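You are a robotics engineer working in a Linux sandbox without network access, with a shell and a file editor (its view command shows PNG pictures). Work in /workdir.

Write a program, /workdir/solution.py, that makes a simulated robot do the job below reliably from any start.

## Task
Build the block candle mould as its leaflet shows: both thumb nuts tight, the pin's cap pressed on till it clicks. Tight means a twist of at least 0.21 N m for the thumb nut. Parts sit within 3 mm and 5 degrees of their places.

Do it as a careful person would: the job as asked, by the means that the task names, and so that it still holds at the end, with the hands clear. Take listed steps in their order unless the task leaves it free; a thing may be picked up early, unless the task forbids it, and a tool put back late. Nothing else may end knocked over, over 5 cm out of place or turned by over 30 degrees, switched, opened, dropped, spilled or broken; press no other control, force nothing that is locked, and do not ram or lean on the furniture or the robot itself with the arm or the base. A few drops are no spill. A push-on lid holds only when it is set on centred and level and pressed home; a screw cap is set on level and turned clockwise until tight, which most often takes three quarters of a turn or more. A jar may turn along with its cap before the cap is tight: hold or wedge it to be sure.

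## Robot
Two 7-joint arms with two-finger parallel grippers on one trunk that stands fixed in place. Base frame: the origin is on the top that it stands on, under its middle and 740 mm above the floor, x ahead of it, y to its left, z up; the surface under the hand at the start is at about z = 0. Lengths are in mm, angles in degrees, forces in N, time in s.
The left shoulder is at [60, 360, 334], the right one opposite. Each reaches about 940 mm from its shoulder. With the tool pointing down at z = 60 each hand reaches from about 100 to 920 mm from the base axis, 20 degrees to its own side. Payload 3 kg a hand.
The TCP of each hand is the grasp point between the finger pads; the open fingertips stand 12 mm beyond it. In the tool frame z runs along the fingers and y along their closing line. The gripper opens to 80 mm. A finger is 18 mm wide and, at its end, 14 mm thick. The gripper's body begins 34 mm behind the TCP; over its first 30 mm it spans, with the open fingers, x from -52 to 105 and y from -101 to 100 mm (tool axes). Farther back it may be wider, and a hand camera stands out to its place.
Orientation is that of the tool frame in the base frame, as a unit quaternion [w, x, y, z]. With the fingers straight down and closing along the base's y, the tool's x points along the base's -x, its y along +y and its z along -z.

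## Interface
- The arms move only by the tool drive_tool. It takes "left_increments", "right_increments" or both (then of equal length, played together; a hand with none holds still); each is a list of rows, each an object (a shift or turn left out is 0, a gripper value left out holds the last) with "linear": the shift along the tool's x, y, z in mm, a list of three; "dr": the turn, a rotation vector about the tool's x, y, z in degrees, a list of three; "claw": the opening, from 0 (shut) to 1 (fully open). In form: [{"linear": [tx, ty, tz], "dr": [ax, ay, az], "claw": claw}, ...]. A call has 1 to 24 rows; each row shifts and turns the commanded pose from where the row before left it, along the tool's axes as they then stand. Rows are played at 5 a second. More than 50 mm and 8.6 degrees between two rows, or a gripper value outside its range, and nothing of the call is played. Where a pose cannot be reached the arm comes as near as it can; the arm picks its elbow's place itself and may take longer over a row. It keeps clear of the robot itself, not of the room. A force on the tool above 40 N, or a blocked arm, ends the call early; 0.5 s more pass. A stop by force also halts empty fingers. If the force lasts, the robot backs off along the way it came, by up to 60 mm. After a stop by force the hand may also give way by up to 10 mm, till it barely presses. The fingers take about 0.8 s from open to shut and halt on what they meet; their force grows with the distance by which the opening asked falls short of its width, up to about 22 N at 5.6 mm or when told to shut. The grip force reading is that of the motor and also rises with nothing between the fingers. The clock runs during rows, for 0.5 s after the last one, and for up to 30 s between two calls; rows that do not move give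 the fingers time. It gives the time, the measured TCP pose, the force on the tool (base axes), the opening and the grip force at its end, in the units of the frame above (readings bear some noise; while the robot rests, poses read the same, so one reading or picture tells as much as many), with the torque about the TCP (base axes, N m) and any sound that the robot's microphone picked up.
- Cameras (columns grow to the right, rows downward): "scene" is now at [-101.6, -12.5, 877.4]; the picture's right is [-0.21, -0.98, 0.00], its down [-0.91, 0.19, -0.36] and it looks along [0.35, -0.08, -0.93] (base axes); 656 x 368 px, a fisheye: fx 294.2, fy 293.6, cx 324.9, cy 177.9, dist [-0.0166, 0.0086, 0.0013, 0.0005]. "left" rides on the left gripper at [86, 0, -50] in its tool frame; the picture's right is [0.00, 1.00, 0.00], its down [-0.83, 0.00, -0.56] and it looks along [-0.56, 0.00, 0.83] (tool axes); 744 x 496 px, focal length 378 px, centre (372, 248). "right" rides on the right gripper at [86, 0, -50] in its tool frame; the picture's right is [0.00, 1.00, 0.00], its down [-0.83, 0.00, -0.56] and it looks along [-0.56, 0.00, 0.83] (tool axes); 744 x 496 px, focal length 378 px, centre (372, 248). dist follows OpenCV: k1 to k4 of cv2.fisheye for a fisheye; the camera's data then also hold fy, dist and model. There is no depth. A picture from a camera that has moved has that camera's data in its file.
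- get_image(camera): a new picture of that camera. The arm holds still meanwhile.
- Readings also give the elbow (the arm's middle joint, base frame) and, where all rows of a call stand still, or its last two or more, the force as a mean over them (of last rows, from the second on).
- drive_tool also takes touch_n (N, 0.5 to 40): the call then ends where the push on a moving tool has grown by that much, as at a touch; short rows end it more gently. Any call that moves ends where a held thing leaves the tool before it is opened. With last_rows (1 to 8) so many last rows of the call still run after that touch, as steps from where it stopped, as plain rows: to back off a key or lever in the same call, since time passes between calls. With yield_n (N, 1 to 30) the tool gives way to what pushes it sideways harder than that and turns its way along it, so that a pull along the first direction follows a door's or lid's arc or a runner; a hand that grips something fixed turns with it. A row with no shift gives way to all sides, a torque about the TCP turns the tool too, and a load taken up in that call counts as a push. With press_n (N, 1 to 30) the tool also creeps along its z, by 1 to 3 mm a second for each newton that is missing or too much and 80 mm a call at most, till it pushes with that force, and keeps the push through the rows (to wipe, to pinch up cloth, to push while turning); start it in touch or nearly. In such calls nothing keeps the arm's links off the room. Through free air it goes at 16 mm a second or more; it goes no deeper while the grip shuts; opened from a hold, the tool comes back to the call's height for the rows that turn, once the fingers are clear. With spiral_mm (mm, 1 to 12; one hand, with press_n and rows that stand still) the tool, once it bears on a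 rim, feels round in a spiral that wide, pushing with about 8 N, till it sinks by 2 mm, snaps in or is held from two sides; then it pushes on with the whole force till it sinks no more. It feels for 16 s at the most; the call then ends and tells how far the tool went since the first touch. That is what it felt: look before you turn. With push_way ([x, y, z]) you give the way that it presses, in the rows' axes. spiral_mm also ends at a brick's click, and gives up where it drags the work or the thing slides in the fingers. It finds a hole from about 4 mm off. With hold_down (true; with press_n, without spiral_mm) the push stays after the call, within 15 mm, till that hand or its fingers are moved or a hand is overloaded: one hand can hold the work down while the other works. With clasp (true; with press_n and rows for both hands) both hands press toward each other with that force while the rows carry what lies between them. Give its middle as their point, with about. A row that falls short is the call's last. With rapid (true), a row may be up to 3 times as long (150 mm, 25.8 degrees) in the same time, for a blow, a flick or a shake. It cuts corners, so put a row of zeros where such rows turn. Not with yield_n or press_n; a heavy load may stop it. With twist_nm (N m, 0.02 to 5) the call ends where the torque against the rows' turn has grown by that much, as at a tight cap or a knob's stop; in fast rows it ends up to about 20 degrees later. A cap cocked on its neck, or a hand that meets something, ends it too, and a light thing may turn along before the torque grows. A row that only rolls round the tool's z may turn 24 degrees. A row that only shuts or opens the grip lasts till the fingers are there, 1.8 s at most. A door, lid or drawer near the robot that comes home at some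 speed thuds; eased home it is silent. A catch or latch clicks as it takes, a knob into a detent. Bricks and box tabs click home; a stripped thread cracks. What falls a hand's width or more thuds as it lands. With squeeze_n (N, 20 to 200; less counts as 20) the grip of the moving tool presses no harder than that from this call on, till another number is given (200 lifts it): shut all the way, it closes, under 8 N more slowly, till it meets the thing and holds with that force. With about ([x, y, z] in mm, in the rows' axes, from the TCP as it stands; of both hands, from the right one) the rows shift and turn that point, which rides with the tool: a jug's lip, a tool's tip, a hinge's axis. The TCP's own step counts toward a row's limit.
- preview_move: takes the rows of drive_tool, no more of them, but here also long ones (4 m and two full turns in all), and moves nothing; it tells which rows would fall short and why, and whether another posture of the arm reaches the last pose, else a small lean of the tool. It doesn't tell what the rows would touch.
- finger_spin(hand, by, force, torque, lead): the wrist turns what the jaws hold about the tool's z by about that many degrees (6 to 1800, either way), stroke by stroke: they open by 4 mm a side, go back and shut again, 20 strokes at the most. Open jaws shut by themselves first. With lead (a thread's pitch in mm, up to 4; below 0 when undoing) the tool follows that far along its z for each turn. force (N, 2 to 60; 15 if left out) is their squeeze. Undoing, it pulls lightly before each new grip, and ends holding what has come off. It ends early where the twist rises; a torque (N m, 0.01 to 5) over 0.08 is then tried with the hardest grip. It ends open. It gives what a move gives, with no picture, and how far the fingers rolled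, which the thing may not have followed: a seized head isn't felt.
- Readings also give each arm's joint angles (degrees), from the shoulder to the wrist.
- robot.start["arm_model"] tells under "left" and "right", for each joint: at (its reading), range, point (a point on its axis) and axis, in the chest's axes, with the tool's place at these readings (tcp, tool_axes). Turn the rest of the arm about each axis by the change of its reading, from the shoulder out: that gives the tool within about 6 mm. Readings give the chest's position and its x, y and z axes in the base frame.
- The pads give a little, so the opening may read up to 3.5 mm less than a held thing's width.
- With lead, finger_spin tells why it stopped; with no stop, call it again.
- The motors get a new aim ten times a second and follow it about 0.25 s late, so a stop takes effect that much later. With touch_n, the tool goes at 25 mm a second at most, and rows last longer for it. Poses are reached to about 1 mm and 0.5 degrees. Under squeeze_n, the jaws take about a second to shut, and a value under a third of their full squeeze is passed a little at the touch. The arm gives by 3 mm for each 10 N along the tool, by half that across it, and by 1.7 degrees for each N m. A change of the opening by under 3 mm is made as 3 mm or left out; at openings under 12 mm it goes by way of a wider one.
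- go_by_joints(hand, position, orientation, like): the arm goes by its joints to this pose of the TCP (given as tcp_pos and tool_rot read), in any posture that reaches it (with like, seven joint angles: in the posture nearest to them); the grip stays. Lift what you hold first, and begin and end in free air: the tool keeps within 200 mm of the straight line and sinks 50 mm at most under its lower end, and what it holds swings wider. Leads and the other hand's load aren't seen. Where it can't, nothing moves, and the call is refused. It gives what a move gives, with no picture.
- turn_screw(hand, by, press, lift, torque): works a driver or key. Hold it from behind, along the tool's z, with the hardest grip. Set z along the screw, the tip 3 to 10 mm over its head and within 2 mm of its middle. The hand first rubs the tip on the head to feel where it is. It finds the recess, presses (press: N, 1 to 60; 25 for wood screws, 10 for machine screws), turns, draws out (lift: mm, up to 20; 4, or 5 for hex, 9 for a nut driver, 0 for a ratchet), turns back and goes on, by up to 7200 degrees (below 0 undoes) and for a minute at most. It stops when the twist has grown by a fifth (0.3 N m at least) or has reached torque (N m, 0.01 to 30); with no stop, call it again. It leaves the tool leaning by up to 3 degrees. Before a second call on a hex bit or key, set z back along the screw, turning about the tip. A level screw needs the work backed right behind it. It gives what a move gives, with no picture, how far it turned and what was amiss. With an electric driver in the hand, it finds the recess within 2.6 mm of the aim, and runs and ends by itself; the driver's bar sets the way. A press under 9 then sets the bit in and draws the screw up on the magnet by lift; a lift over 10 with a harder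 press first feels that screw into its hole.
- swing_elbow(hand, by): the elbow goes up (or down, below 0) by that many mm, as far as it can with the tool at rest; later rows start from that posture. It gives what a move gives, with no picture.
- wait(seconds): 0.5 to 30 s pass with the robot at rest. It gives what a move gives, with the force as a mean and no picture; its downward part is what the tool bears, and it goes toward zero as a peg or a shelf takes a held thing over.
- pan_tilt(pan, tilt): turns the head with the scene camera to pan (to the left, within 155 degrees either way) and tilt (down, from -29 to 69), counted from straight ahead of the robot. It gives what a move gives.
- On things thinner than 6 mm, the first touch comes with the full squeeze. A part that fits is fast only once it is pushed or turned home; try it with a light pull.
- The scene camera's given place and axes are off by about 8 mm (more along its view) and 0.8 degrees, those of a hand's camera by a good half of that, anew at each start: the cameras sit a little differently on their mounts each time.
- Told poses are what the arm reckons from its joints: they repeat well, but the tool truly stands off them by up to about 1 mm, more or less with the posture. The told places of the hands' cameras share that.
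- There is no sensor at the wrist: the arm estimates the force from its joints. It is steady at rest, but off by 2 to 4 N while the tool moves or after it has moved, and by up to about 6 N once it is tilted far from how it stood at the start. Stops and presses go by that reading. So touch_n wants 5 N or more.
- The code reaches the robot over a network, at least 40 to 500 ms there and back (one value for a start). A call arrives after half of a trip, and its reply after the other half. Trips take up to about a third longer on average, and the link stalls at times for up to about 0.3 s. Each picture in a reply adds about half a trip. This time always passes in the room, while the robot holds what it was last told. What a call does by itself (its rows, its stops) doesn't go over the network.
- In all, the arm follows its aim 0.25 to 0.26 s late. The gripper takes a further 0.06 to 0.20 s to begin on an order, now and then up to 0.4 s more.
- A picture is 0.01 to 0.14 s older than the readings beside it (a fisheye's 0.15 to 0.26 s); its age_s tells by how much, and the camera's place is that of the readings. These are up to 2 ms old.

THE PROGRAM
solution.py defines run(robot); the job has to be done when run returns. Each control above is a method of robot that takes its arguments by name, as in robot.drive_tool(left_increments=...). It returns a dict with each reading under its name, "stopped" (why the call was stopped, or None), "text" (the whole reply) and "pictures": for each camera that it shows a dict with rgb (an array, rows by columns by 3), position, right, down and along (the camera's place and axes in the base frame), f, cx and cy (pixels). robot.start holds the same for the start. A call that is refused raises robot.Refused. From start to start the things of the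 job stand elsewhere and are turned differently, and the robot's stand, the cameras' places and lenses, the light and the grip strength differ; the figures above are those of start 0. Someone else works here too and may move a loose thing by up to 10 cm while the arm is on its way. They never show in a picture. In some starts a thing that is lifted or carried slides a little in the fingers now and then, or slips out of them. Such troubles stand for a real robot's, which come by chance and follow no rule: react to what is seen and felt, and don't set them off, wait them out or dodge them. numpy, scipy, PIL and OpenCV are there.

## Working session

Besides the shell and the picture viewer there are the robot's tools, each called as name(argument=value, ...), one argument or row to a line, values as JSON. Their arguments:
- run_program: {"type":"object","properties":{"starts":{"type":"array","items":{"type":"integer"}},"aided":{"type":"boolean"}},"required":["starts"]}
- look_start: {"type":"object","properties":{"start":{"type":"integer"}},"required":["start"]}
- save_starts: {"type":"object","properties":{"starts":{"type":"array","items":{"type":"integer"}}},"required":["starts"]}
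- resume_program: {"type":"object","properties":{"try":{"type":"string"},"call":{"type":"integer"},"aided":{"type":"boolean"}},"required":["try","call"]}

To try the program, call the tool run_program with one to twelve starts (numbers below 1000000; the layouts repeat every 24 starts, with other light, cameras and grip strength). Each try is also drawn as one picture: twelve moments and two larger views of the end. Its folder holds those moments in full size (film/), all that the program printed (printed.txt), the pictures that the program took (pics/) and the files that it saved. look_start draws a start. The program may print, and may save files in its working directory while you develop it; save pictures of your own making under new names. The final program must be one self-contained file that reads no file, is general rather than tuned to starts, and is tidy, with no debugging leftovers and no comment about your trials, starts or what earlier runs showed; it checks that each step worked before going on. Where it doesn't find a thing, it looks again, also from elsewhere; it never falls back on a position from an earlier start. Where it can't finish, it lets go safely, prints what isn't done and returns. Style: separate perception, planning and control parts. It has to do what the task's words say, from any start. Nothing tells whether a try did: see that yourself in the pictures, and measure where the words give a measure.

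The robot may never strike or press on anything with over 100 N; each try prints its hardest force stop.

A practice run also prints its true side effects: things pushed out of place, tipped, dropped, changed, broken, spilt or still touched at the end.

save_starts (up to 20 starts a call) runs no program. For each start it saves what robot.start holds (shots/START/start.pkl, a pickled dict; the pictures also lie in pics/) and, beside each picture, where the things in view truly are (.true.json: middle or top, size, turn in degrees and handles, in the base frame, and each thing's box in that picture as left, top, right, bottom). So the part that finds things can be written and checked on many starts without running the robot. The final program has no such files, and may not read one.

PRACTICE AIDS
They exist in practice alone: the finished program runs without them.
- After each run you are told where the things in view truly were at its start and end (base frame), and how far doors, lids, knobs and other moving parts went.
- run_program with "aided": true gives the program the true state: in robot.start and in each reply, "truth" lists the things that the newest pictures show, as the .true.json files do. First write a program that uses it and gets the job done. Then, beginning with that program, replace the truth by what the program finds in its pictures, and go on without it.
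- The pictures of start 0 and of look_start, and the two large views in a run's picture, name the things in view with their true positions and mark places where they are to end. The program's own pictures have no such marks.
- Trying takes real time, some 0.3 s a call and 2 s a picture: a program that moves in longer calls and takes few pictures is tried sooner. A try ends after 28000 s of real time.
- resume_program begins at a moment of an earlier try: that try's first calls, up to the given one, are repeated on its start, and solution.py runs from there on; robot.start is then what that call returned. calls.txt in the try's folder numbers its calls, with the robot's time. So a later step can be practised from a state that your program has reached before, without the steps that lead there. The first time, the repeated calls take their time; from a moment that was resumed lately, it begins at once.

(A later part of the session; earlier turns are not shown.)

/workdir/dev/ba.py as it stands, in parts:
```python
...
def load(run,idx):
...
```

run_program(
  starts=[14,15,16,17,18,19,20,21,22,23],
  aided=true,
)

```text
start 14: the program ran to its end; ended at 35 s after 19 calls; force stops 0; side effects: none; picture: runs/011_start14/film.png
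truly, at the start (base frame, mm): mould base middle [304.0, -81.0, 69.0], turned -91.0 degrees; mould pad middle [447.0, -27.0, 7.0], turned 42.0 degrees; wick pin middle [431.0, 65.0, 64.0], turned 87.0 degrees; corner post middle [461.0, 165.0, 55.0], turned -93.0 degrees; corner post middle [459.0, 115.0, 55.0], turned -93.0 degrees; corner post middle [411.0, 168.0, 55.0], turned -93.0 degrees; corner post middle [409.0, 118.0, 55.0], turned -93.0 degrees; fluted mould wall middle [360.0, 145.0, 48.0], turned -93.0 degrees; fluted mould wall middle [322.0, 147.0, 48.0], turned -93.0 degrees; smooth mould wall middle [284.0, 149.0, 48.0], turned -93.0 degrees; smooth mould wall middle [246.0, 151.0, 48.0], turned -93.0 degrees; top frame middle [454.0, -288.0, 17.0], turned -82.0 degrees; centring bar middle [366.0, -300.0, 16.0], turned -82.0 degrees; thumb nut middle [47.0, -212.0, 7.0], turned -95.0 degrees; thumb nut middle [266.0, -307.0, 7.0], turned 30.0 degrees; light switch rocker middle [785.0, -250.0, 453.0], turned to 7.0 degrees (shut -7.0, open 7.0)
truly, at the end (base frame, mm): 
truly, parts that move: light switch rocker turns from -7 (shut) to 7 (open) degrees: 7 at the start, 7 to 7 on the way, 7 at the end

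start 15: the program ran to its end; ended at 32 s after 19 calls; force stops 0; side effects: none; picture: runs/011_start15/film.png
truly, at the start (base frame, mm): mould base middle [326.0, -393.0, 69.0], turned -131.0 degrees; wick pin middle [415.0, -224.0, 64.0], turned 90.0 degrees; corner post middle [440.0, -122.0, 55.0], turned -90.0 degrees; corner post middle [440.0, -172.0, 55.0], turned -90.0 degrees; corner post middle [390.0, -122.0, 55.0], turned -90.0 degrees; corner post middle [390.0, -172.0, 55.0], turned -90.0 degrees; fluted mould wall middle [340.0, -147.0, 48.0], turned -90.0 degrees; fluted mould wall middle [302.0, -147.0, 48.0], turned -90.0 degrees; smooth mould wall middle [264.0, -147.0, 48.0], turned -90.0 degrees; smooth mould wall middle [226.0, -147.0, 48.0], turned -90.0 degrees; top frame middle [434.0, -653.0, 17.0], turned -92.0 degrees; centring bar middle [346.0, -650.0, 16.0], turned -92.0 degrees; frame rest middle [408.0, -652.0, 6.0], turned -92.0 degrees; puzzle leaflet middle [604.0, 190.0, 133.0], turned -90.0 degrees; mould leaflet middle [615.0, -412.0, 133.0], turned -94.0 degrees; white interlocking candle middle [405.0, -52.0, 17.0], turned -85.0 degrees
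truly, at the end (base frame, mm): 
truly, parts that move: light switch rocker turns from -7 (shut) to 7 (open) degrees: 7 at the start, 7 to 7 on the way, 7 at the end

start 16: the program ran to its end; ended at 31 s after 19 calls; force stops 0; side effects: none; picture: runs/011_start16/film.png
truly, at the start (base frame, mm): mould base middle [309.0, -168.0, 69.0], turned -83.0 degrees; corner post middle [368.0, 99.0, 55.0], turned -99.0 degrees; corner post middle [360.0, 50.0, 55.0], turned -99.0 degrees; corner post middle [319.0, 107.0, 55.0], turned -99.0 degrees; corner post middle [310.0, 58.0, 55.0], turned -99.0 degrees; fluted mould wall middle [265.0, 90.0, 48.0], turned -99.0 degrees; fluted mould wall middle [228.0, 97.0, 48.0], turned -99.0 degrees; smooth mould wall middle [190.0, 103.0, 48.0], turned -99.0 degrees; smooth mould wall middle [153.0, 109.0, 48.0], turned -99.0 degrees; top frame middle [424.0, -393.0, 17.0], turned -95.0 degrees; centring bar middle [337.0, -385.0, 16.0], turned -95.0 degrees; thumb nut middle [444.0, -137.0, 7.0], turned -71.0 degrees; thumb nut middle [137.0, -204.0, 7.0], turned -50.0 degrees; pin cap middle [422.0, -219.0, 8.0], turned -17.0 degrees; frame rest middle [398.0, -391.0, 6.0], turned -95.0 degrees; mould leaflet middle [627.0, -244.0, 133.0], turned -91.0 degrees
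truly, at the end (base frame, mm): 
truly, parts that move: light switch rocker turns from -7 (shut) to 7 (open) degrees: 7 at the start, 7 to 7 on the way, 7 at the end

start 17: the program ran to its end; ended at 34 s after 19 calls; force stops 0; side effects: none; picture: runs/011_start17/film.png
truly, at the start (base frame, mm): mould base middle [295.0, -106.0, 69.0], turned -95.0 degrees; mould pad middle [419.0, -54.0, 7.0], turned -73.0 degrees; wick pin middle [389.0, 59.0, 64.0], turned 87.0 degrees; corner post middle [419.0, 160.0, 55.0], turned -93.0 degrees; corner post middle [417.0, 110.0, 55.0], turned -93.0 degrees; corner post middle [369.0, 162.0, 55.0], turned -93.0 degrees; corner post middle [367.0, 112.0, 55.0], turned -93.0 degrees; fluted mould wall middle [318.0, 139.0, 48.0], turned -93.0 degrees; fluted mould wall middle [280.0, 141.0, 48.0], turned -93.0 degrees; smooth mould wall middle [242.0, 142.0, 48.0], turned -93.0 degrees; smooth mould wall middle [204.0, 144.0, 48.0], turned -93.0 degrees; top frame middle [411.0, -316.0, 17.0], turned -90.0 degrees; centring bar middle [323.0, -316.0, 16.0], turned -90.0 degrees; thumb nut middle [51.0, -125.0, 7.0], turned -175.0 degrees; thumb nut middle [273.0, -413.0, 7.0], turned -178.0 degrees; mould leaflet middle [601.0, -212.0, 133.0], turned -95.0 degrees
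truly, at the end (base frame, mm): 
truly, parts that move: light switch rocker turns from -7 (shut) to 7 (open) degrees: 7 at the start, 7 to 7 on the way, 7 at the end

start 18: the program ran to its end; ended at 32 s after 19 calls; force stops 0; side effects: none; picture: runs/011_start18/film.png
truly, at the start (base frame, mm): mould base middle [255.0, -106.0, 69.0], turned 61.0 degrees; mould pad middle [417.0, -164.0, 7.0], turned 3.0 degrees; corner post middle [348.0, 162.0, 55.0], turned -96.0 degrees; corner post middle [342.0, 112.0, 55.0], turned -96.0 degrees; corner post middle [298.0, 167.0, 55.0], turned -96.0 degrees; corner post middle [293.0, 117.0, 55.0], turned -96.0 degrees; fluted mould wall middle [246.0, 147.0, 48.0], turned -96.0 degrees; fluted mould wall middle [208.0, 151.0, 48.0], turned -96.0 degrees; smooth mould wall middle [170.0, 155.0, 48.0], turned -96.0 degrees; smooth mould wall middle [132.0, 159.0, 48.0], turned -96.0 degrees; top frame middle [405.0, -340.0, 17.0], turned -99.0 degrees; centring bar middle [318.0, -326.0, 16.0], turned -99.0 degrees; thumb nut middle [169.0, -251.0, 7.0], turned 92.0 degrees; thumb nut middle [209.0, -375.0, 7.0], turned -28.0 degrees; light switch rocker middle [785.0, -250.0, 453.0], turned to 7.0 degrees (shut -7.0, open 7.0); mould leaflet middle [594.0, -104.0, 133.0], turned -93.0 degrees
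truly, at the end (base frame, mm): 
truly, parts that move: light switch rocker turns from -7 (shut) to 7 (open) degrees: 7 at the start, 7 to 7 on the way, 7 at the end

start 19: the program ran to its end; ended at 28 s after 19 calls; force stops 0; side effects: none; picture: runs/011_start19/film.png
truly, at the start (base frame, mm): mould base middle [349.0, -123.0, 69.0], turned -29.0 degrees; mould pad middle [164.0, -139.0, 7.0], turned -25.0 degrees; corner post middle [330.0, 150.0, 55.0], turned -91.0 degrees; corner post middle [330.0, 100.0, 55.0], turned -91.0 degrees; corner post middle [280.0, 151.0, 55.0], turned -91.0 degrees; corner post middle [280.0, 101.0, 55.0], turned -91.0 degrees; fluted mould wall middle [230.0, 127.0, 48.0], turned -91.0 degrees; fluted mould wall middle [192.0, 127.0, 48.0], turned -91.0 degrees; smooth mould wall middle [154.0, 128.0, 48.0], turned -91.0 degrees; smooth mould wall middle [116.0, 128.0, 48.0], turned -91.0 degrees; top frame middle [402.0, -344.0, 17.0], turned -86.0 degrees; centring bar middle [315.0, -350.0, 16.0], turned -86.0 degrees; thumb nut middle [260.0, -415.0, 7.0], turned -135.0 degrees; thumb nut middle [185.0, -240.0, 7.0], turned 87.0 degrees; white interlocking candle middle [405.0, 248.0, 17.0], turned -85.0 degrees; mould leaflet middle [618.0, -142.0, 133.0], turned -95.0 degrees
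truly, at the end (base frame, mm): 
truly, parts that move: light switch rocker turns from -7 (shut) to 7 (open) degrees: 7 at the start, 7 to 7 on the way, 7 at the end

start 20: the program ran to its end; ended at 27 s after 19 calls; force stops 0; side effects: none; picture: runs/011_start20/film.png
truly, at the start (base frame, mm): mould base middle [308.0, -413.0, 69.0], turned -169.0 degrees; corner post middle [358.0, -123.0, 55.0], turned -86.0 degrees; corner post middle [362.0, -173.0, 55.0], turned -86.0 degrees; corner post middle [308.0, -127.0, 55.0], turned -86.0 degrees; corner post middle [312.0, -177.0, 55.0], turned -86.0 degrees; fluted mould wall middle [260.0, -155.0, 48.0], turned -86.0 degrees; fluted mould wall middle [222.0, -158.0, 48.0], turned -86.0 degrees; smooth mould wall middle [184.0, -161.0, 48.0], turned -86.0 degrees; smooth mould wall middle [146.0, -163.0, 48.0], turned -86.0 degrees; top frame middle [440.0, -628.0, 17.0], turned -88.0 degrees; centring bar middle [352.0, -631.0, 16.0], turned -88.0 degrees; thumb nut middle [472.0, -444.0, 7.0], turned -165.0 degrees; frame rest middle [414.0, -629.0, 6.0], turned -88.0 degrees; puzzle leaflet middle [604.0, 190.0, 133.0], turned -90.0 degrees; white interlocking candle middle [405.0, -52.0, 17.0], turned -85.0 degrees; brown interlocking candle middle [405.0, 40.0, 17.0], turned -96.0 degrees
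truly, at the end (base frame, mm): 
truly, parts that move: light switch rocker turns from -7 (shut) to 7 (open) degrees: 7 at the start, 7 to 7 on the way, 7 at the end

start 21: the program ran to its end; ended at 28 s after 19 calls; force stops 0; side effects: none; picture: runs/011_start21/film.png
truly, at the start (base frame, mm): mould base middle [349.0, -392.0, 69.0], turned -180.0 degrees; wick pin middle [435.0, -266.0, 64.0], turned 95.0 degrees; corner post middle [450.0, -162.0, 55.0], turned -85.0 degrees; corner post middle [455.0, -212.0, 55.0], turned -85.0 degrees; corner post middle [400.0, -167.0, 55.0], turned -85.0 degrees; corner post middle [405.0, -217.0, 55.0], turned -85.0 degrees; fluted mould wall middle [353.0, -197.0, 48.0], turned -85.0 degrees; fluted mould wall middle [315.0, -200.0, 48.0], turned -85.0 degrees; smooth mould wall middle [277.0, -204.0, 48.0], turned -85.0 degrees; smooth mould wall middle [240.0, -207.0, 48.0], turned -85.0 degrees; top frame middle [430.0, -621.0, 17.0], turned -86.0 degrees; centring bar middle [343.0, -628.0, 16.0], turned -86.0 degrees; pin cap middle [313.0, -483.0, 8.0], turned -157.0 degrees; frame rest middle [404.0, -623.0, 6.0], turned -86.0 degrees; white interlocking candle middle [405.0, -52.0, 17.0], turned -85.0 degrees; puzzle leaflet middle [604.0, 190.0, 133.0], turned -90.0 degrees
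truly, at the end (base frame, mm): 
truly, parts that move: light switch rocker turns from -7 (shut) to 7 (open) degrees: 7 at the start, 7 to 7 on the way, 7 at the end

start 22: the program ran to its end; ended at 30 s after 19 calls; force stops 0; side effects: none; picture: runs/011_start22/film.png
truly, at the start (base frame, mm): mould base middle [178.0, -53.0, 69.0], turned 126.0 degrees; mould pad middle [369.0, 9.0, 7.0], turned 93.0 degrees; corner post middle [448.0, 230.0, 55.0], turned -91.0 degrees; corner post middle [447.0, 180.0, 55.0], turned -91.0 degrees; corner post middle [398.0, 231.0, 55.0], turned -91.0 degrees; corner post middle [397.0, 181.0, 55.0], turned -91.0 degrees; fluted mould wall middle [348.0, 207.0, 48.0], turned -91.0 degrees; fluted mould wall middle [310.0, 208.0, 48.0], turned -91.0 degrees; smooth mould wall middle [272.0, 208.0, 48.0], turned -91.0 degrees; smooth mould wall middle [234.0, 209.0, 48.0], turned -91.0 degrees; top frame middle [421.0, -280.0, 17.0], turned -90.0 degrees; centring bar middle [333.0, -280.0, 16.0], turned -90.0 degrees; thumb nut middle [217.0, -362.0, 7.0], turned 165.0 degrees; thumb nut middle [235.0, -201.0, 7.0], turned 177.0 degrees; mould leaflet middle [602.0, 7.0, 133.0], turned -86.0 degrees; frame rest middle [395.0, -280.0, 6.0], turned -90.0 degrees
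truly, at the end (base frame, mm): 
truly, parts that move: light switch rocker turns from -7 (shut) to 7 (open) degrees: 7 at the start, 7 to 7 on the way, 7 at the end

start 23: the program ran to its end; ended at 30 s after 19 calls; force stops 0; side effects: none; picture: runs/011_start23/film.png
truly, at the start (base frame, mm): mould base middle [329.0, -36.0, 69.0], turned -90.0 degrees; mould pad middle [160.0, 36.0, 7.0], turned 160.0 degrees; wick pin middle [399.0, 130.0, 64.0], turned 90.0 degrees; corner post middle [423.0, 232.0, 55.0], turned -90.0 degrees; corner post middle [423.0, 182.0, 55.0], turned -90.0 degrees; corner post middle [373.0, 232.0, 55.0], turned -90.0 degrees; corner post middle [373.0, 182.0, 55.0], turned -90.0 degrees; fluted mould wall middle [323.0, 206.0, 48.0], turned -90.0 degrees; fluted mould wall middle [285.0, 206.0, 48.0], turned -90.0 degrees; smooth mould wall middle [247.0, 206.0, 48.0], turned -90.0 degrees; smooth mould wall middle [209.0, 205.0, 48.0], turned -90.0 degrees; top frame middle [358.0, -277.0, 17.0], turned -99.0 degrees; centring bar middle [271.0, -263.0, 16.0], turned -99.0 degrees; thumb nut middle [456.0, -176.0, 7.0], turned -110.0 degrees; thumb nut middle [163.0, -105.0, 7.0], turned 133.0 degrees; mould leaflet middle [614.0, -164.0, 133.0], turned -90.0 degrees
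truly, at the end (base frame, mm): 
truly, parts that move: light switch rocker turns from -7 (shut) to 7 (open) degrees: 7 at the start, 7 to 7 on the way, 7 at the end
```

```bash
cd /workdir; cat > dev/lay.py <<'EOF'
import pickle,json,glob,numpy as np
def rundir(s): return [d for d in glob.glob(f'/workdir/runs/0*_start{s}') if d.split('/')[-1][:3] in('009','010','011')][0]
def layout(s):
    out={}; T=[]
    for f in glob.glob(f'/workdir/shots/{s}/pics/*.true.json'): T+=json.load(open(f))['things']
    for f in glob.glob(rundir(s)+'/*.pkl'): T+=pickle.load(open(f,'rb'))[0]['truth']
    for t in T:
        if 'yaw' in t:
            L=out.setdefault(t['name'],[]); e=(*t['centre'],t['yaw'])
            if all(np.hypot(e[0]-o[0],e[1]-o[1])>3 for o in L): L.append(e)
    return out
EOF
python3 - <<'EOF'
exec(open('/workdir/dev/lay.py').read())
import cv2
LL={s:layout(s) for s in range(24)}; pickle.dump(LL,open('/workdir/dev/layouts.pkl','wb'))
for s in range(24):
    L=LL[s]; print(s,{k.split()[-1][:4]+k[0]:[tuple(int(a) for a in (e[0],e[1],e[3])) for e in L.get(k,[])] for k in('mould pad','thumb nut','pin cap','centring bar','mould leaflet')}.values(),len(L.get('parts block',[])))
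for f in glob.glob(rundir(1)+'/*.pkl'):
    for t in pickle.load(open(f,'rb'))[0]['truth']:
        if t['name'] in('mould leaflet','frame rest','parts block','puzzle leaflet'): print(t['name'],t['size'],t.get('tilt'),t['centre'])
ims=[]
for s in range(24):
    r,l=pickle.load(open(rundir(s)+'/leaf.pkl','rb')); p=list(r['pictures'].values())[0]
    e=LL[s]['mould leaflet'][0]; a=np.radians(e[3]); X=np.array([np.cos(a),np.sin(a),0]); Y=np.array([-np.sin(a),np.cos(a),0])*np.sin(np.radians(27))+[0,0,np.cos(np.radians(27))]
    u,v=np.meshgrid(np.arange(-210,210,1.35),np.arange(150,-150,-1.35)); P=np.array(e[:3])+u[...,None]*X+v[...,None]*Y-p['position']
    z=P@p['along']; im=cv2.remap(p['rgb'],(P@p['right']/z*p['f']+372).astype('f'),(P@p['down']/z*p['f']+248).astype('f'),cv2.INTER_LINEAR); ims.append(cv2.convertScaleAbs(im,alpha=1.4))
cv2.imwrite('/workdir/tmp/m.png',np.vstack([np.hstack(ims[i:i+6]) for i in range(0,24,6)])[:,:,::-1])
EOF
```

```text
0 dict_values([[(361, -83, 97)], [(325, -185, 170), (226, -461, -147)], [(430, -67, 29)], [(310, -351, -77)], [(634, -180, -88)]]) 0
1 dict_values([[(57, -568, -150)], [(273, -584, 79), (206, -608, -65)], [(226, -550, 4)], [(322, -631, -88)], [(630, -443, -87)]]) 1
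2 dict_values([[(167, -217, -82)], [(156, -146, -146), (284, -118, -96)], [(231, -212, -80)], [(306, -347, -80)], [(628, -55, -92)]]) 0
3 dict_values([[(137, -207, 54)], [(263, -265, -134), (221, -59, 48)], [(467, -96, -57)], [(327, -341, -95)], []]) 0
4 dict_values([[(451, -461, 171)], [(128, -591, -106), (185, -351, -14)], [(123, -667, 140)], [(315, -646, -84)], [(619, -409, -87)]]) 1
5 dict_values([[(131, -193, -129)], [(466, -193, 5), (112, -491, -106)], [(198, -206, -145)], [(309, -417, -100)], [(624, -208, -93)]]) 1
6 dict_values([[(178, -76, -122)], [(239, -241, -111), (248, -346, -96)], [(305, -204, 160)], [(337, -333, -86)], [(604, -55, -86)]]) 0
7 dict_values([[(181, -280, -99)], [(236, -363, -170), (215, -415, 63)], [(410, -28, 85)], [(284, -337, -91)], [(584, -124, -87)]]) 0
8 dict_values([[(111, -125, 29)], [(397, -75, -115), (158, -198, 145)], [(415, -166, -178)], [(281, -335, -97)], []]) 0
9 dict_values([[(226, -301, -64)], [(203, -106, 23), (116, -229, 43)], [(252, -426, 107)], [(372, -340, -94)], [(639, -115, -92)]]) 0
10 dict_values([[(178, -341, -86)], [(450, -581, -155), (73, -658, -83)], [(133, -564, -159)], [(213, -641, -90)], [(636, -467, -89)]]) 1
11 dict_values([[(144, -197, -25)], [(207, -295, 39), (242, -384, -107)], [(446, -118, 83)], [(339, -362, -92)], [(600, -229, -93)]]) 0
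12 dict_values([[(181, -353, 30)], [(207, -232, 6), (143, -565, -28)], [(241, -553, -19)], [(322, -517, -102)], [(607, -305, -86)]]) 1
13 dict_values([[(352, -73, 59)], [(355, -150, -19), (202, -245, 32)], [(91, -209, -93)], [(269, -274, -96)], [(565, -19, -89)]]) 0
14 dict_values([[(447, -27, 42)], [(47, -212, -95), (266, -307, 30)], [(271, -249, -159)], [(366, -300, -82)], [(640, -68, -89)]]) 0
15 dict_values([[(166, -415, 0)], [(201, -658, 35), (129, -709, -15)], [(136, -631, 70)], [(346, -650, -92)], [(615, -412, -94)]]) 1
16 dict_values([[(227, -415, 166)], [(444, -137, -71), (137, -204, -50)], [(422, -219, -17)], [(337, -385, -95)], [(627, -244, -91)]]) 0
17 dict_values([[(419, -54, -73)], [(51, -125, -175), (273, -413, -178)], [(192, -209, -17)], [(323, -316, -90)], [(601, -212, -95)]]) 0
18 dict_values([[(417, -164, 3)], [(169, -251, 92), (209, -375, -28)], [(440, -68, -111)], [(318, -326, -99)], [(594, -104, -93)]]) 0
19 dict_values([[(164, -139, -25)], [(260, -415, -135), (185, -240, 87)], [(261, -289, -129)], [(315, -350, -86)], [(618, -142, -95)]]) 0
20 dict_values([[(134, -567, -28)], [(472, -444, -165), (74, -685, -18)], [(253, -536, 122)], [(352, -631, -88)], [(631, -337, -86)]]) 1
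21 dict_values([[(140, -452, 75)], [(39, -569, -52), (278, -554, 72)], [(313, -483, -157)], [(343, -628, -86)], [(614, -367, -95)]]) 1
22 dict_values([[(369, 9, 93)], [(217, -362, 165), (235, -201, 177)], [(367, -141, 111)], [(333, -280, -90)], [(602, 7, -86)]]) 0
23 dict_values([[(160, 36, 160)], [(456, -176, -110), (163, -105, 133)], [(230, -50, -66)], [(271, -263, -99)], [(614, -164, -90)]]) 0
frame rest [84.0, 150.0, 12.0] 0 [384.0, -629.0, 6.0]
mould leaflet [420.0, 193.0, 265.0] 0 [630.0, -443.0, 133.0]
mould leaflet [420.0, 193.0, 265.0] 0 [630.0, -443.0, 133.0]
parts block [147.0, 253.0, 18.0] 0 [302.0, -212.0, 9.0]
frame rest [84.0, 150.0, 12.0] 0 [384.0, -629.0, 6.0]Traceback (most recent call last):
  File "<stdin>", line 12, in <module>
KeyError: 'mould leaflet'
```

View /workdir/tmp/m.png

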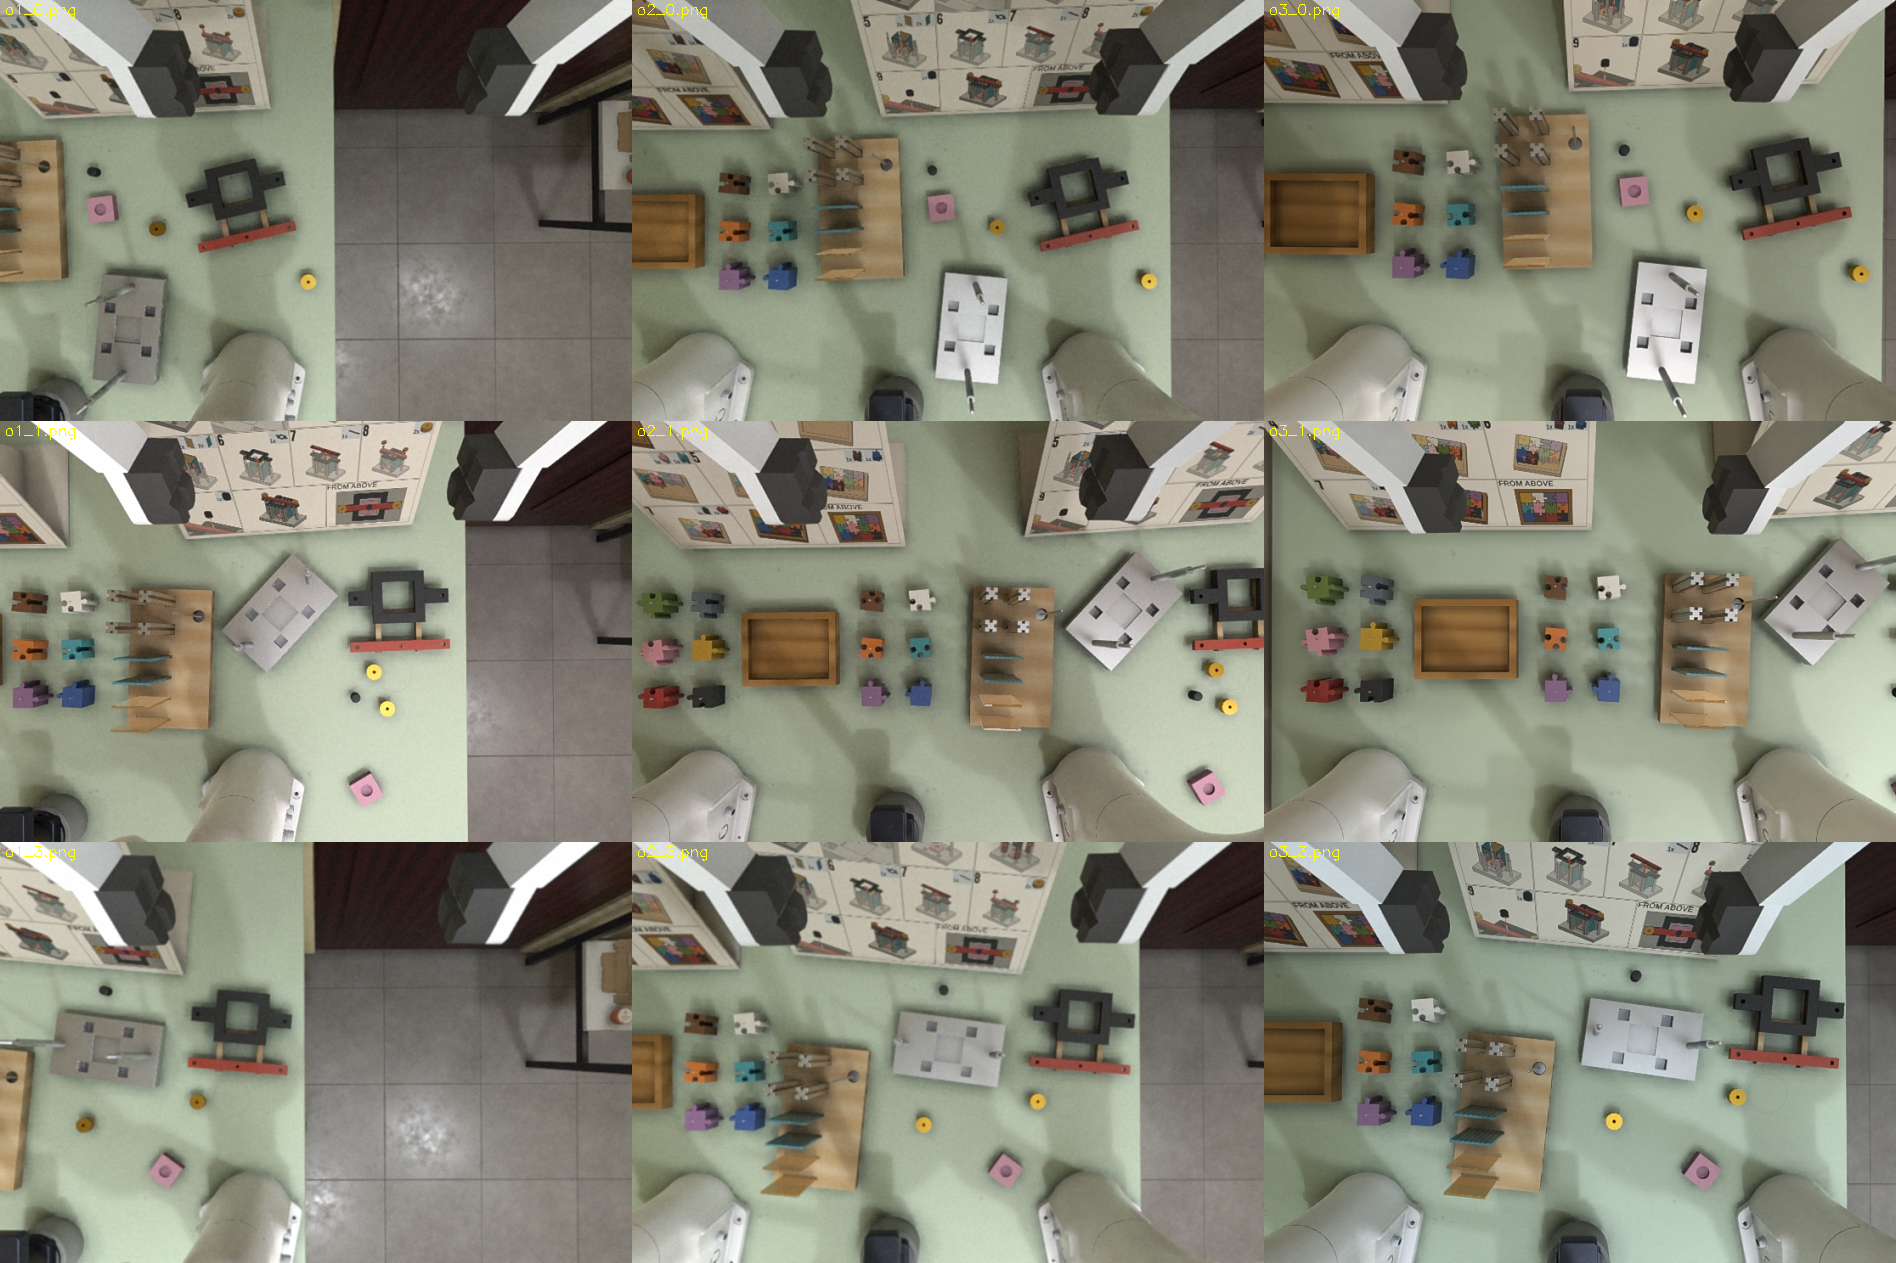

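```bash
cd /workdir; python3 - <<'EOF'
exec(open('/workdir/dev/lay.py').read())
import cv2
LL=pickle.load(open('/workdir/dev/layouts.pkl','rb'))
LL[3]['mould leaflet']=[(608,-95,133,-94)]; LL[8]['mould leaflet']=[(560,-150,133,-90)]
pickle.dump(LL,open('/workdir/dev/layouts.pkl','wb'))
ims=[]
for s in range(24):
    r,l=pickle.load(open(rundir(s)+'/leaf.pkl','rb')); p=list(r['pictures'].values())[0]
    e=LL[s]['mould leaflet'][0]; a=np.radians(e[3]); X=np.array([np.cos(a),np.sin(a),0]); Y=np.array([-np.sin(a),np.cos(a),0])*np.sin(np.radians(27))+[0,0,np.cos(np.radians(27))]
    u,v=np.meshgrid(np.arange(-210,210,1.35),np.arange(80,-150,-1.35)); P=np.array(e[:3])-[25,0,0]+u[...,None]*X+v[...,None]*Y-p['position']
    z=P@p['along']; im=cv2.remap(p['rgb'],(P@p['right']/z*p['f']+372).astype('f'),(P@p['down']/z*p['f']+248).astype('f'),cv2.INTER_LINEAR); ims.append(cv2.convertScaleAbs(im,alpha=1.4))
cv2.imwrite('/workdir/tmp/m.png',np.vstack([np.hstack(ims[i:i+6]) for i in range(0,24,6)])[:,:,::-1])
EOF
```

```text
(no output)
```

View /workdir/tmp/m.png

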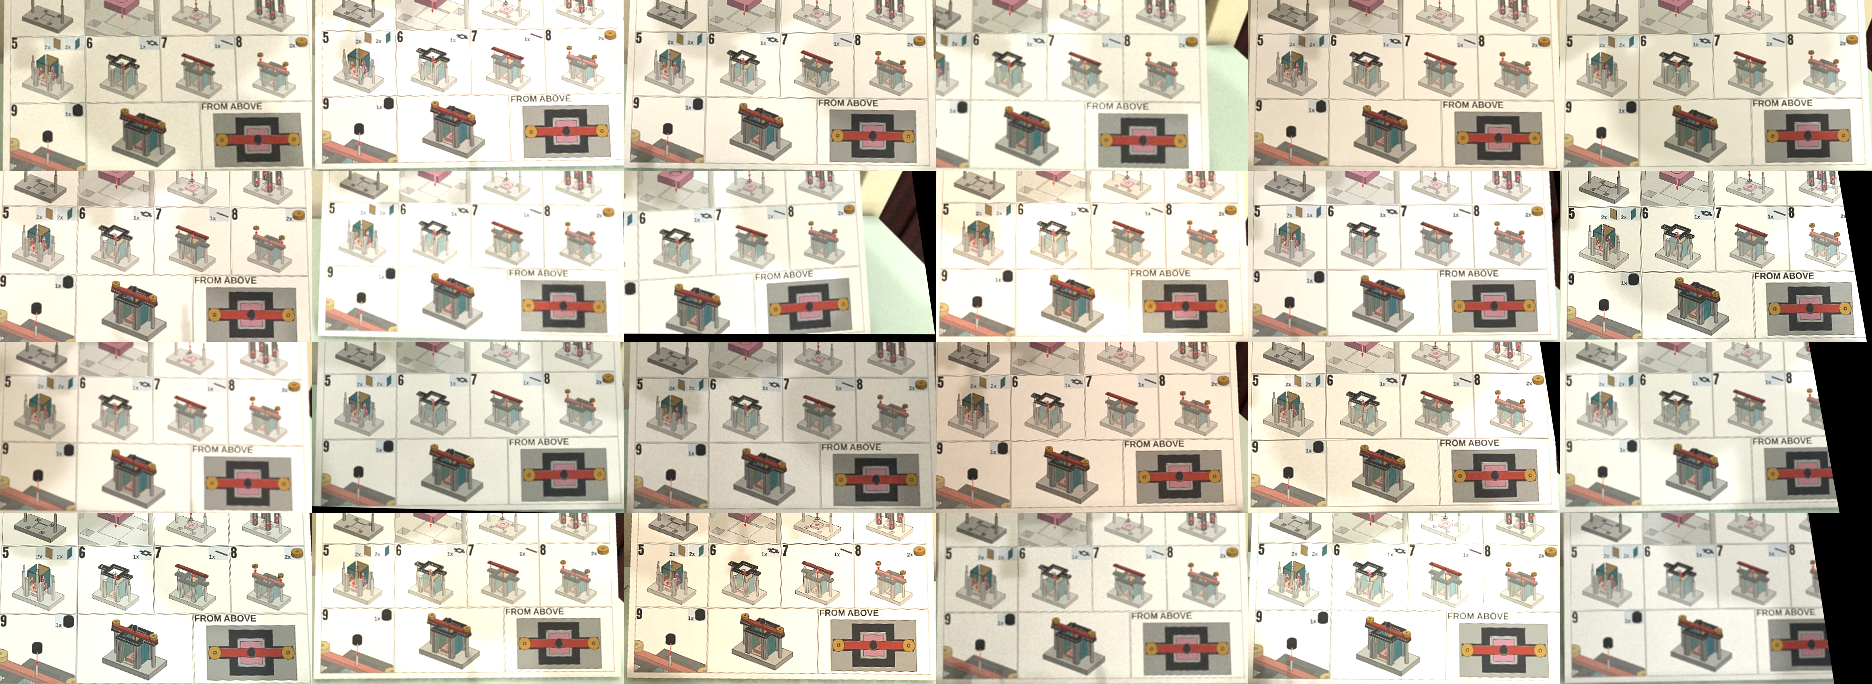

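```bash
cd /workdir
python3 - <<'EOF'
exec(open('/workdir/dev/lay.py').read())
import cv2
LL=pickle.load(open('/workdir/dev/layouts.pkl','rb'))
np.set_printoptions(linewidth=200,suppress=True)
def pr(p,P):
    P=np.atleast_2d(P)-p['position']; z=P@p['along']; return np.c_[P@p['right']/z*p['f']+372,P@p['down']/z*p['f']+248]
for s in range(0,24,2):
    row=[]
    for n in('o1','o2','leaf','o3'):
        r,l=pickle.load(open(rundir(s)+f'/{n}.pkl','rb')); p=list(r['pictures'].values())[0]
        g=np.stack(np.meshgrid(np.arange(130,480,10),np.arange(-480,150,10),0),-1).reshape(-1,3); u=pr(p,g).astype(int); u=u[(u>0).all(1)&(u<[744,496]).all(1)]
        c=p['rgb'][u[:,1],u[:,0]].astype(float)+1; l=np.log(c); ch=l-l.mean(1,keepdims=True); m=np.median(ch,0)
        for k in(.1,.05,.03): sel=np.linalg.norm(ch-m,axis=1)<k; m=np.median(ch[sel],0)
        row.append(f'{np.median(c[sel],0).astype(int)} {np.round(m*100).astype(int)} {sel.mean():.2f}')
    print(s,' | '.join(row))
EOF
```

```text
0 [146 155 131] [ 1  7 -9] 0.64 | [138 146 124] [ 1  7 -9] 0.58 | [-9223372036854775808 -9223372036854775808 -9223372036854775808] [-9223372036854775808 -9223372036854775808 -9223372036854775808] nan | [144 150 129] [ 2  6 -9] 0.63
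2 [176 185 161] [ 1  6 -7] 0.62 | [186 195 171] [ 1  6 -7] 0.57 | [-9223372036854775808 -9223372036854775808 -9223372036854775808] [-9223372036854775808 -9223372036854775808 -9223372036854775808] nan | [131 141 124] [-1  7 -6] 0.57
4 [123 127 104] [  4   7 -12] 0.45 | [112 116  96] [  4   7 -12] 0.47 | [-9223372036854775808 -9223372036854775808 -9223372036854775808] [-9223372036854775808 -9223372036854775808 -9223372036854775808] nan | [ 95 104  89] [-1  8 -7] 0.50
6 [167 174 153] [ 1  6 -7] 0.61 | [164 171 151] [ 1  5 -7] 0.58 | [-9223372036854775808 -9223372036854775808 -9223372036854775808] [-9223372036854775808 -9223372036854775808 -9223372036854775808] nan | [160 171 151] [ 0  6 -6] 0.57
8 [145 155 137] [-1  7 -6] 0.61 | [148 159 140] [-1  6 -6] 0.56 | [-9223372036854775808 -9223372036854775808 -9223372036854775808] [-9223372036854775808 -9223372036854775808 -9223372036854775808] nan | [141 150 131] [ 0  6 -6] 0.59
10 [123 130 111] [ 2  7 -9] 0.45 | [120 127 108] [ 2  7 -8] 0.46 | [-9223372036854775808 -9223372036854775808 -9223372036854775808] [-9223372036854775808 -9223372036854775808 -9223372036854775808] nan | [137 148 131] [-1  6 -6] 0.53
12 [156 162 138] [ 2  6 -9] 0.51 | [131 137 116] [ 2  6 -9] 0.52 | [-9223372036854775808 -9223372036854775808 -9223372036854775808] [-9223372036854775808 -9223372036854775808 -9223372036854775808] nan | [127 137 120] [-1  7 -6] 0.56
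14 [140 149 130] [ 0  6 -7] 0.64 | [126 134 117] [ 0  6 -7] 0.59 | [-9223372036854775808 -9223372036854775808 -9223372036854775808] [-9223372036854775808 -9223372036854775808 -9223372036854775808] nan | [163 167 141] [  4   6 -10] 0.62
16 [151 157 134] [ 3  6 -9] 0.59 | [143 148 127] [ 3  6 -9] 0.55 | [-9223372036854775808 -9223372036854775808 -9223372036854775808] [-9223372036854775808 -9223372036854775808 -9223372036854775808] nan | [161 166 142] [ 3  6 -9] 0.56
18 [152 167 147] [-2  7 -5] 0.66 | [136 150 132] [-2  7 -5] 0.61 | [-9223372036854775808 -9223372036854775808 -9223372036854775808] [-9223372036854775808 -9223372036854775808 -9223372036854775808] nan | [145 154 134] [ 1  7 -7] 0.63
20 [135 137 110] [  6   7 -14] 0.46 | [131 133 107] [  6   7 -14] 0.48 | [-9223372036854775808 -9223372036854775808 -9223372036854775808] [-9223372036854775808 -9223372036854775808 -9223372036854775808] nan | [134 142 122] [ 1  7 -8] 0.54
22 [165 178 154] [ 0  7 -7] 0.66 | [158 170 148] [ 0  7 -7] 0.62 | [-9223372036854775808 -9223372036854775808 -9223372036854775808] [-9223372036854775808 -9223372036854775808 -9223372036854775808] nan | [169 176 153] [ 2  6 -8] 0.63
numpy/_core/fromnumeric.py:3860: RuntimeWarning: Mean of empty slice.
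  return _methods._mean(a, axis=axis, dtype=dtype,
numpy/_core/_methods.py:136: RuntimeWarning: invalid value encountered in divide
  ret = um.true_divide(
<stdin>:14: RuntimeWarning: invalid value encountered in cast
<stdin>:14: RuntimeWarning: Mean of empty slice.
numpy/_core/_methods.py:144: RuntimeWarning: invalid value encountered in scalar divide
  ret = ret.dtype.type(ret / rcount)
```

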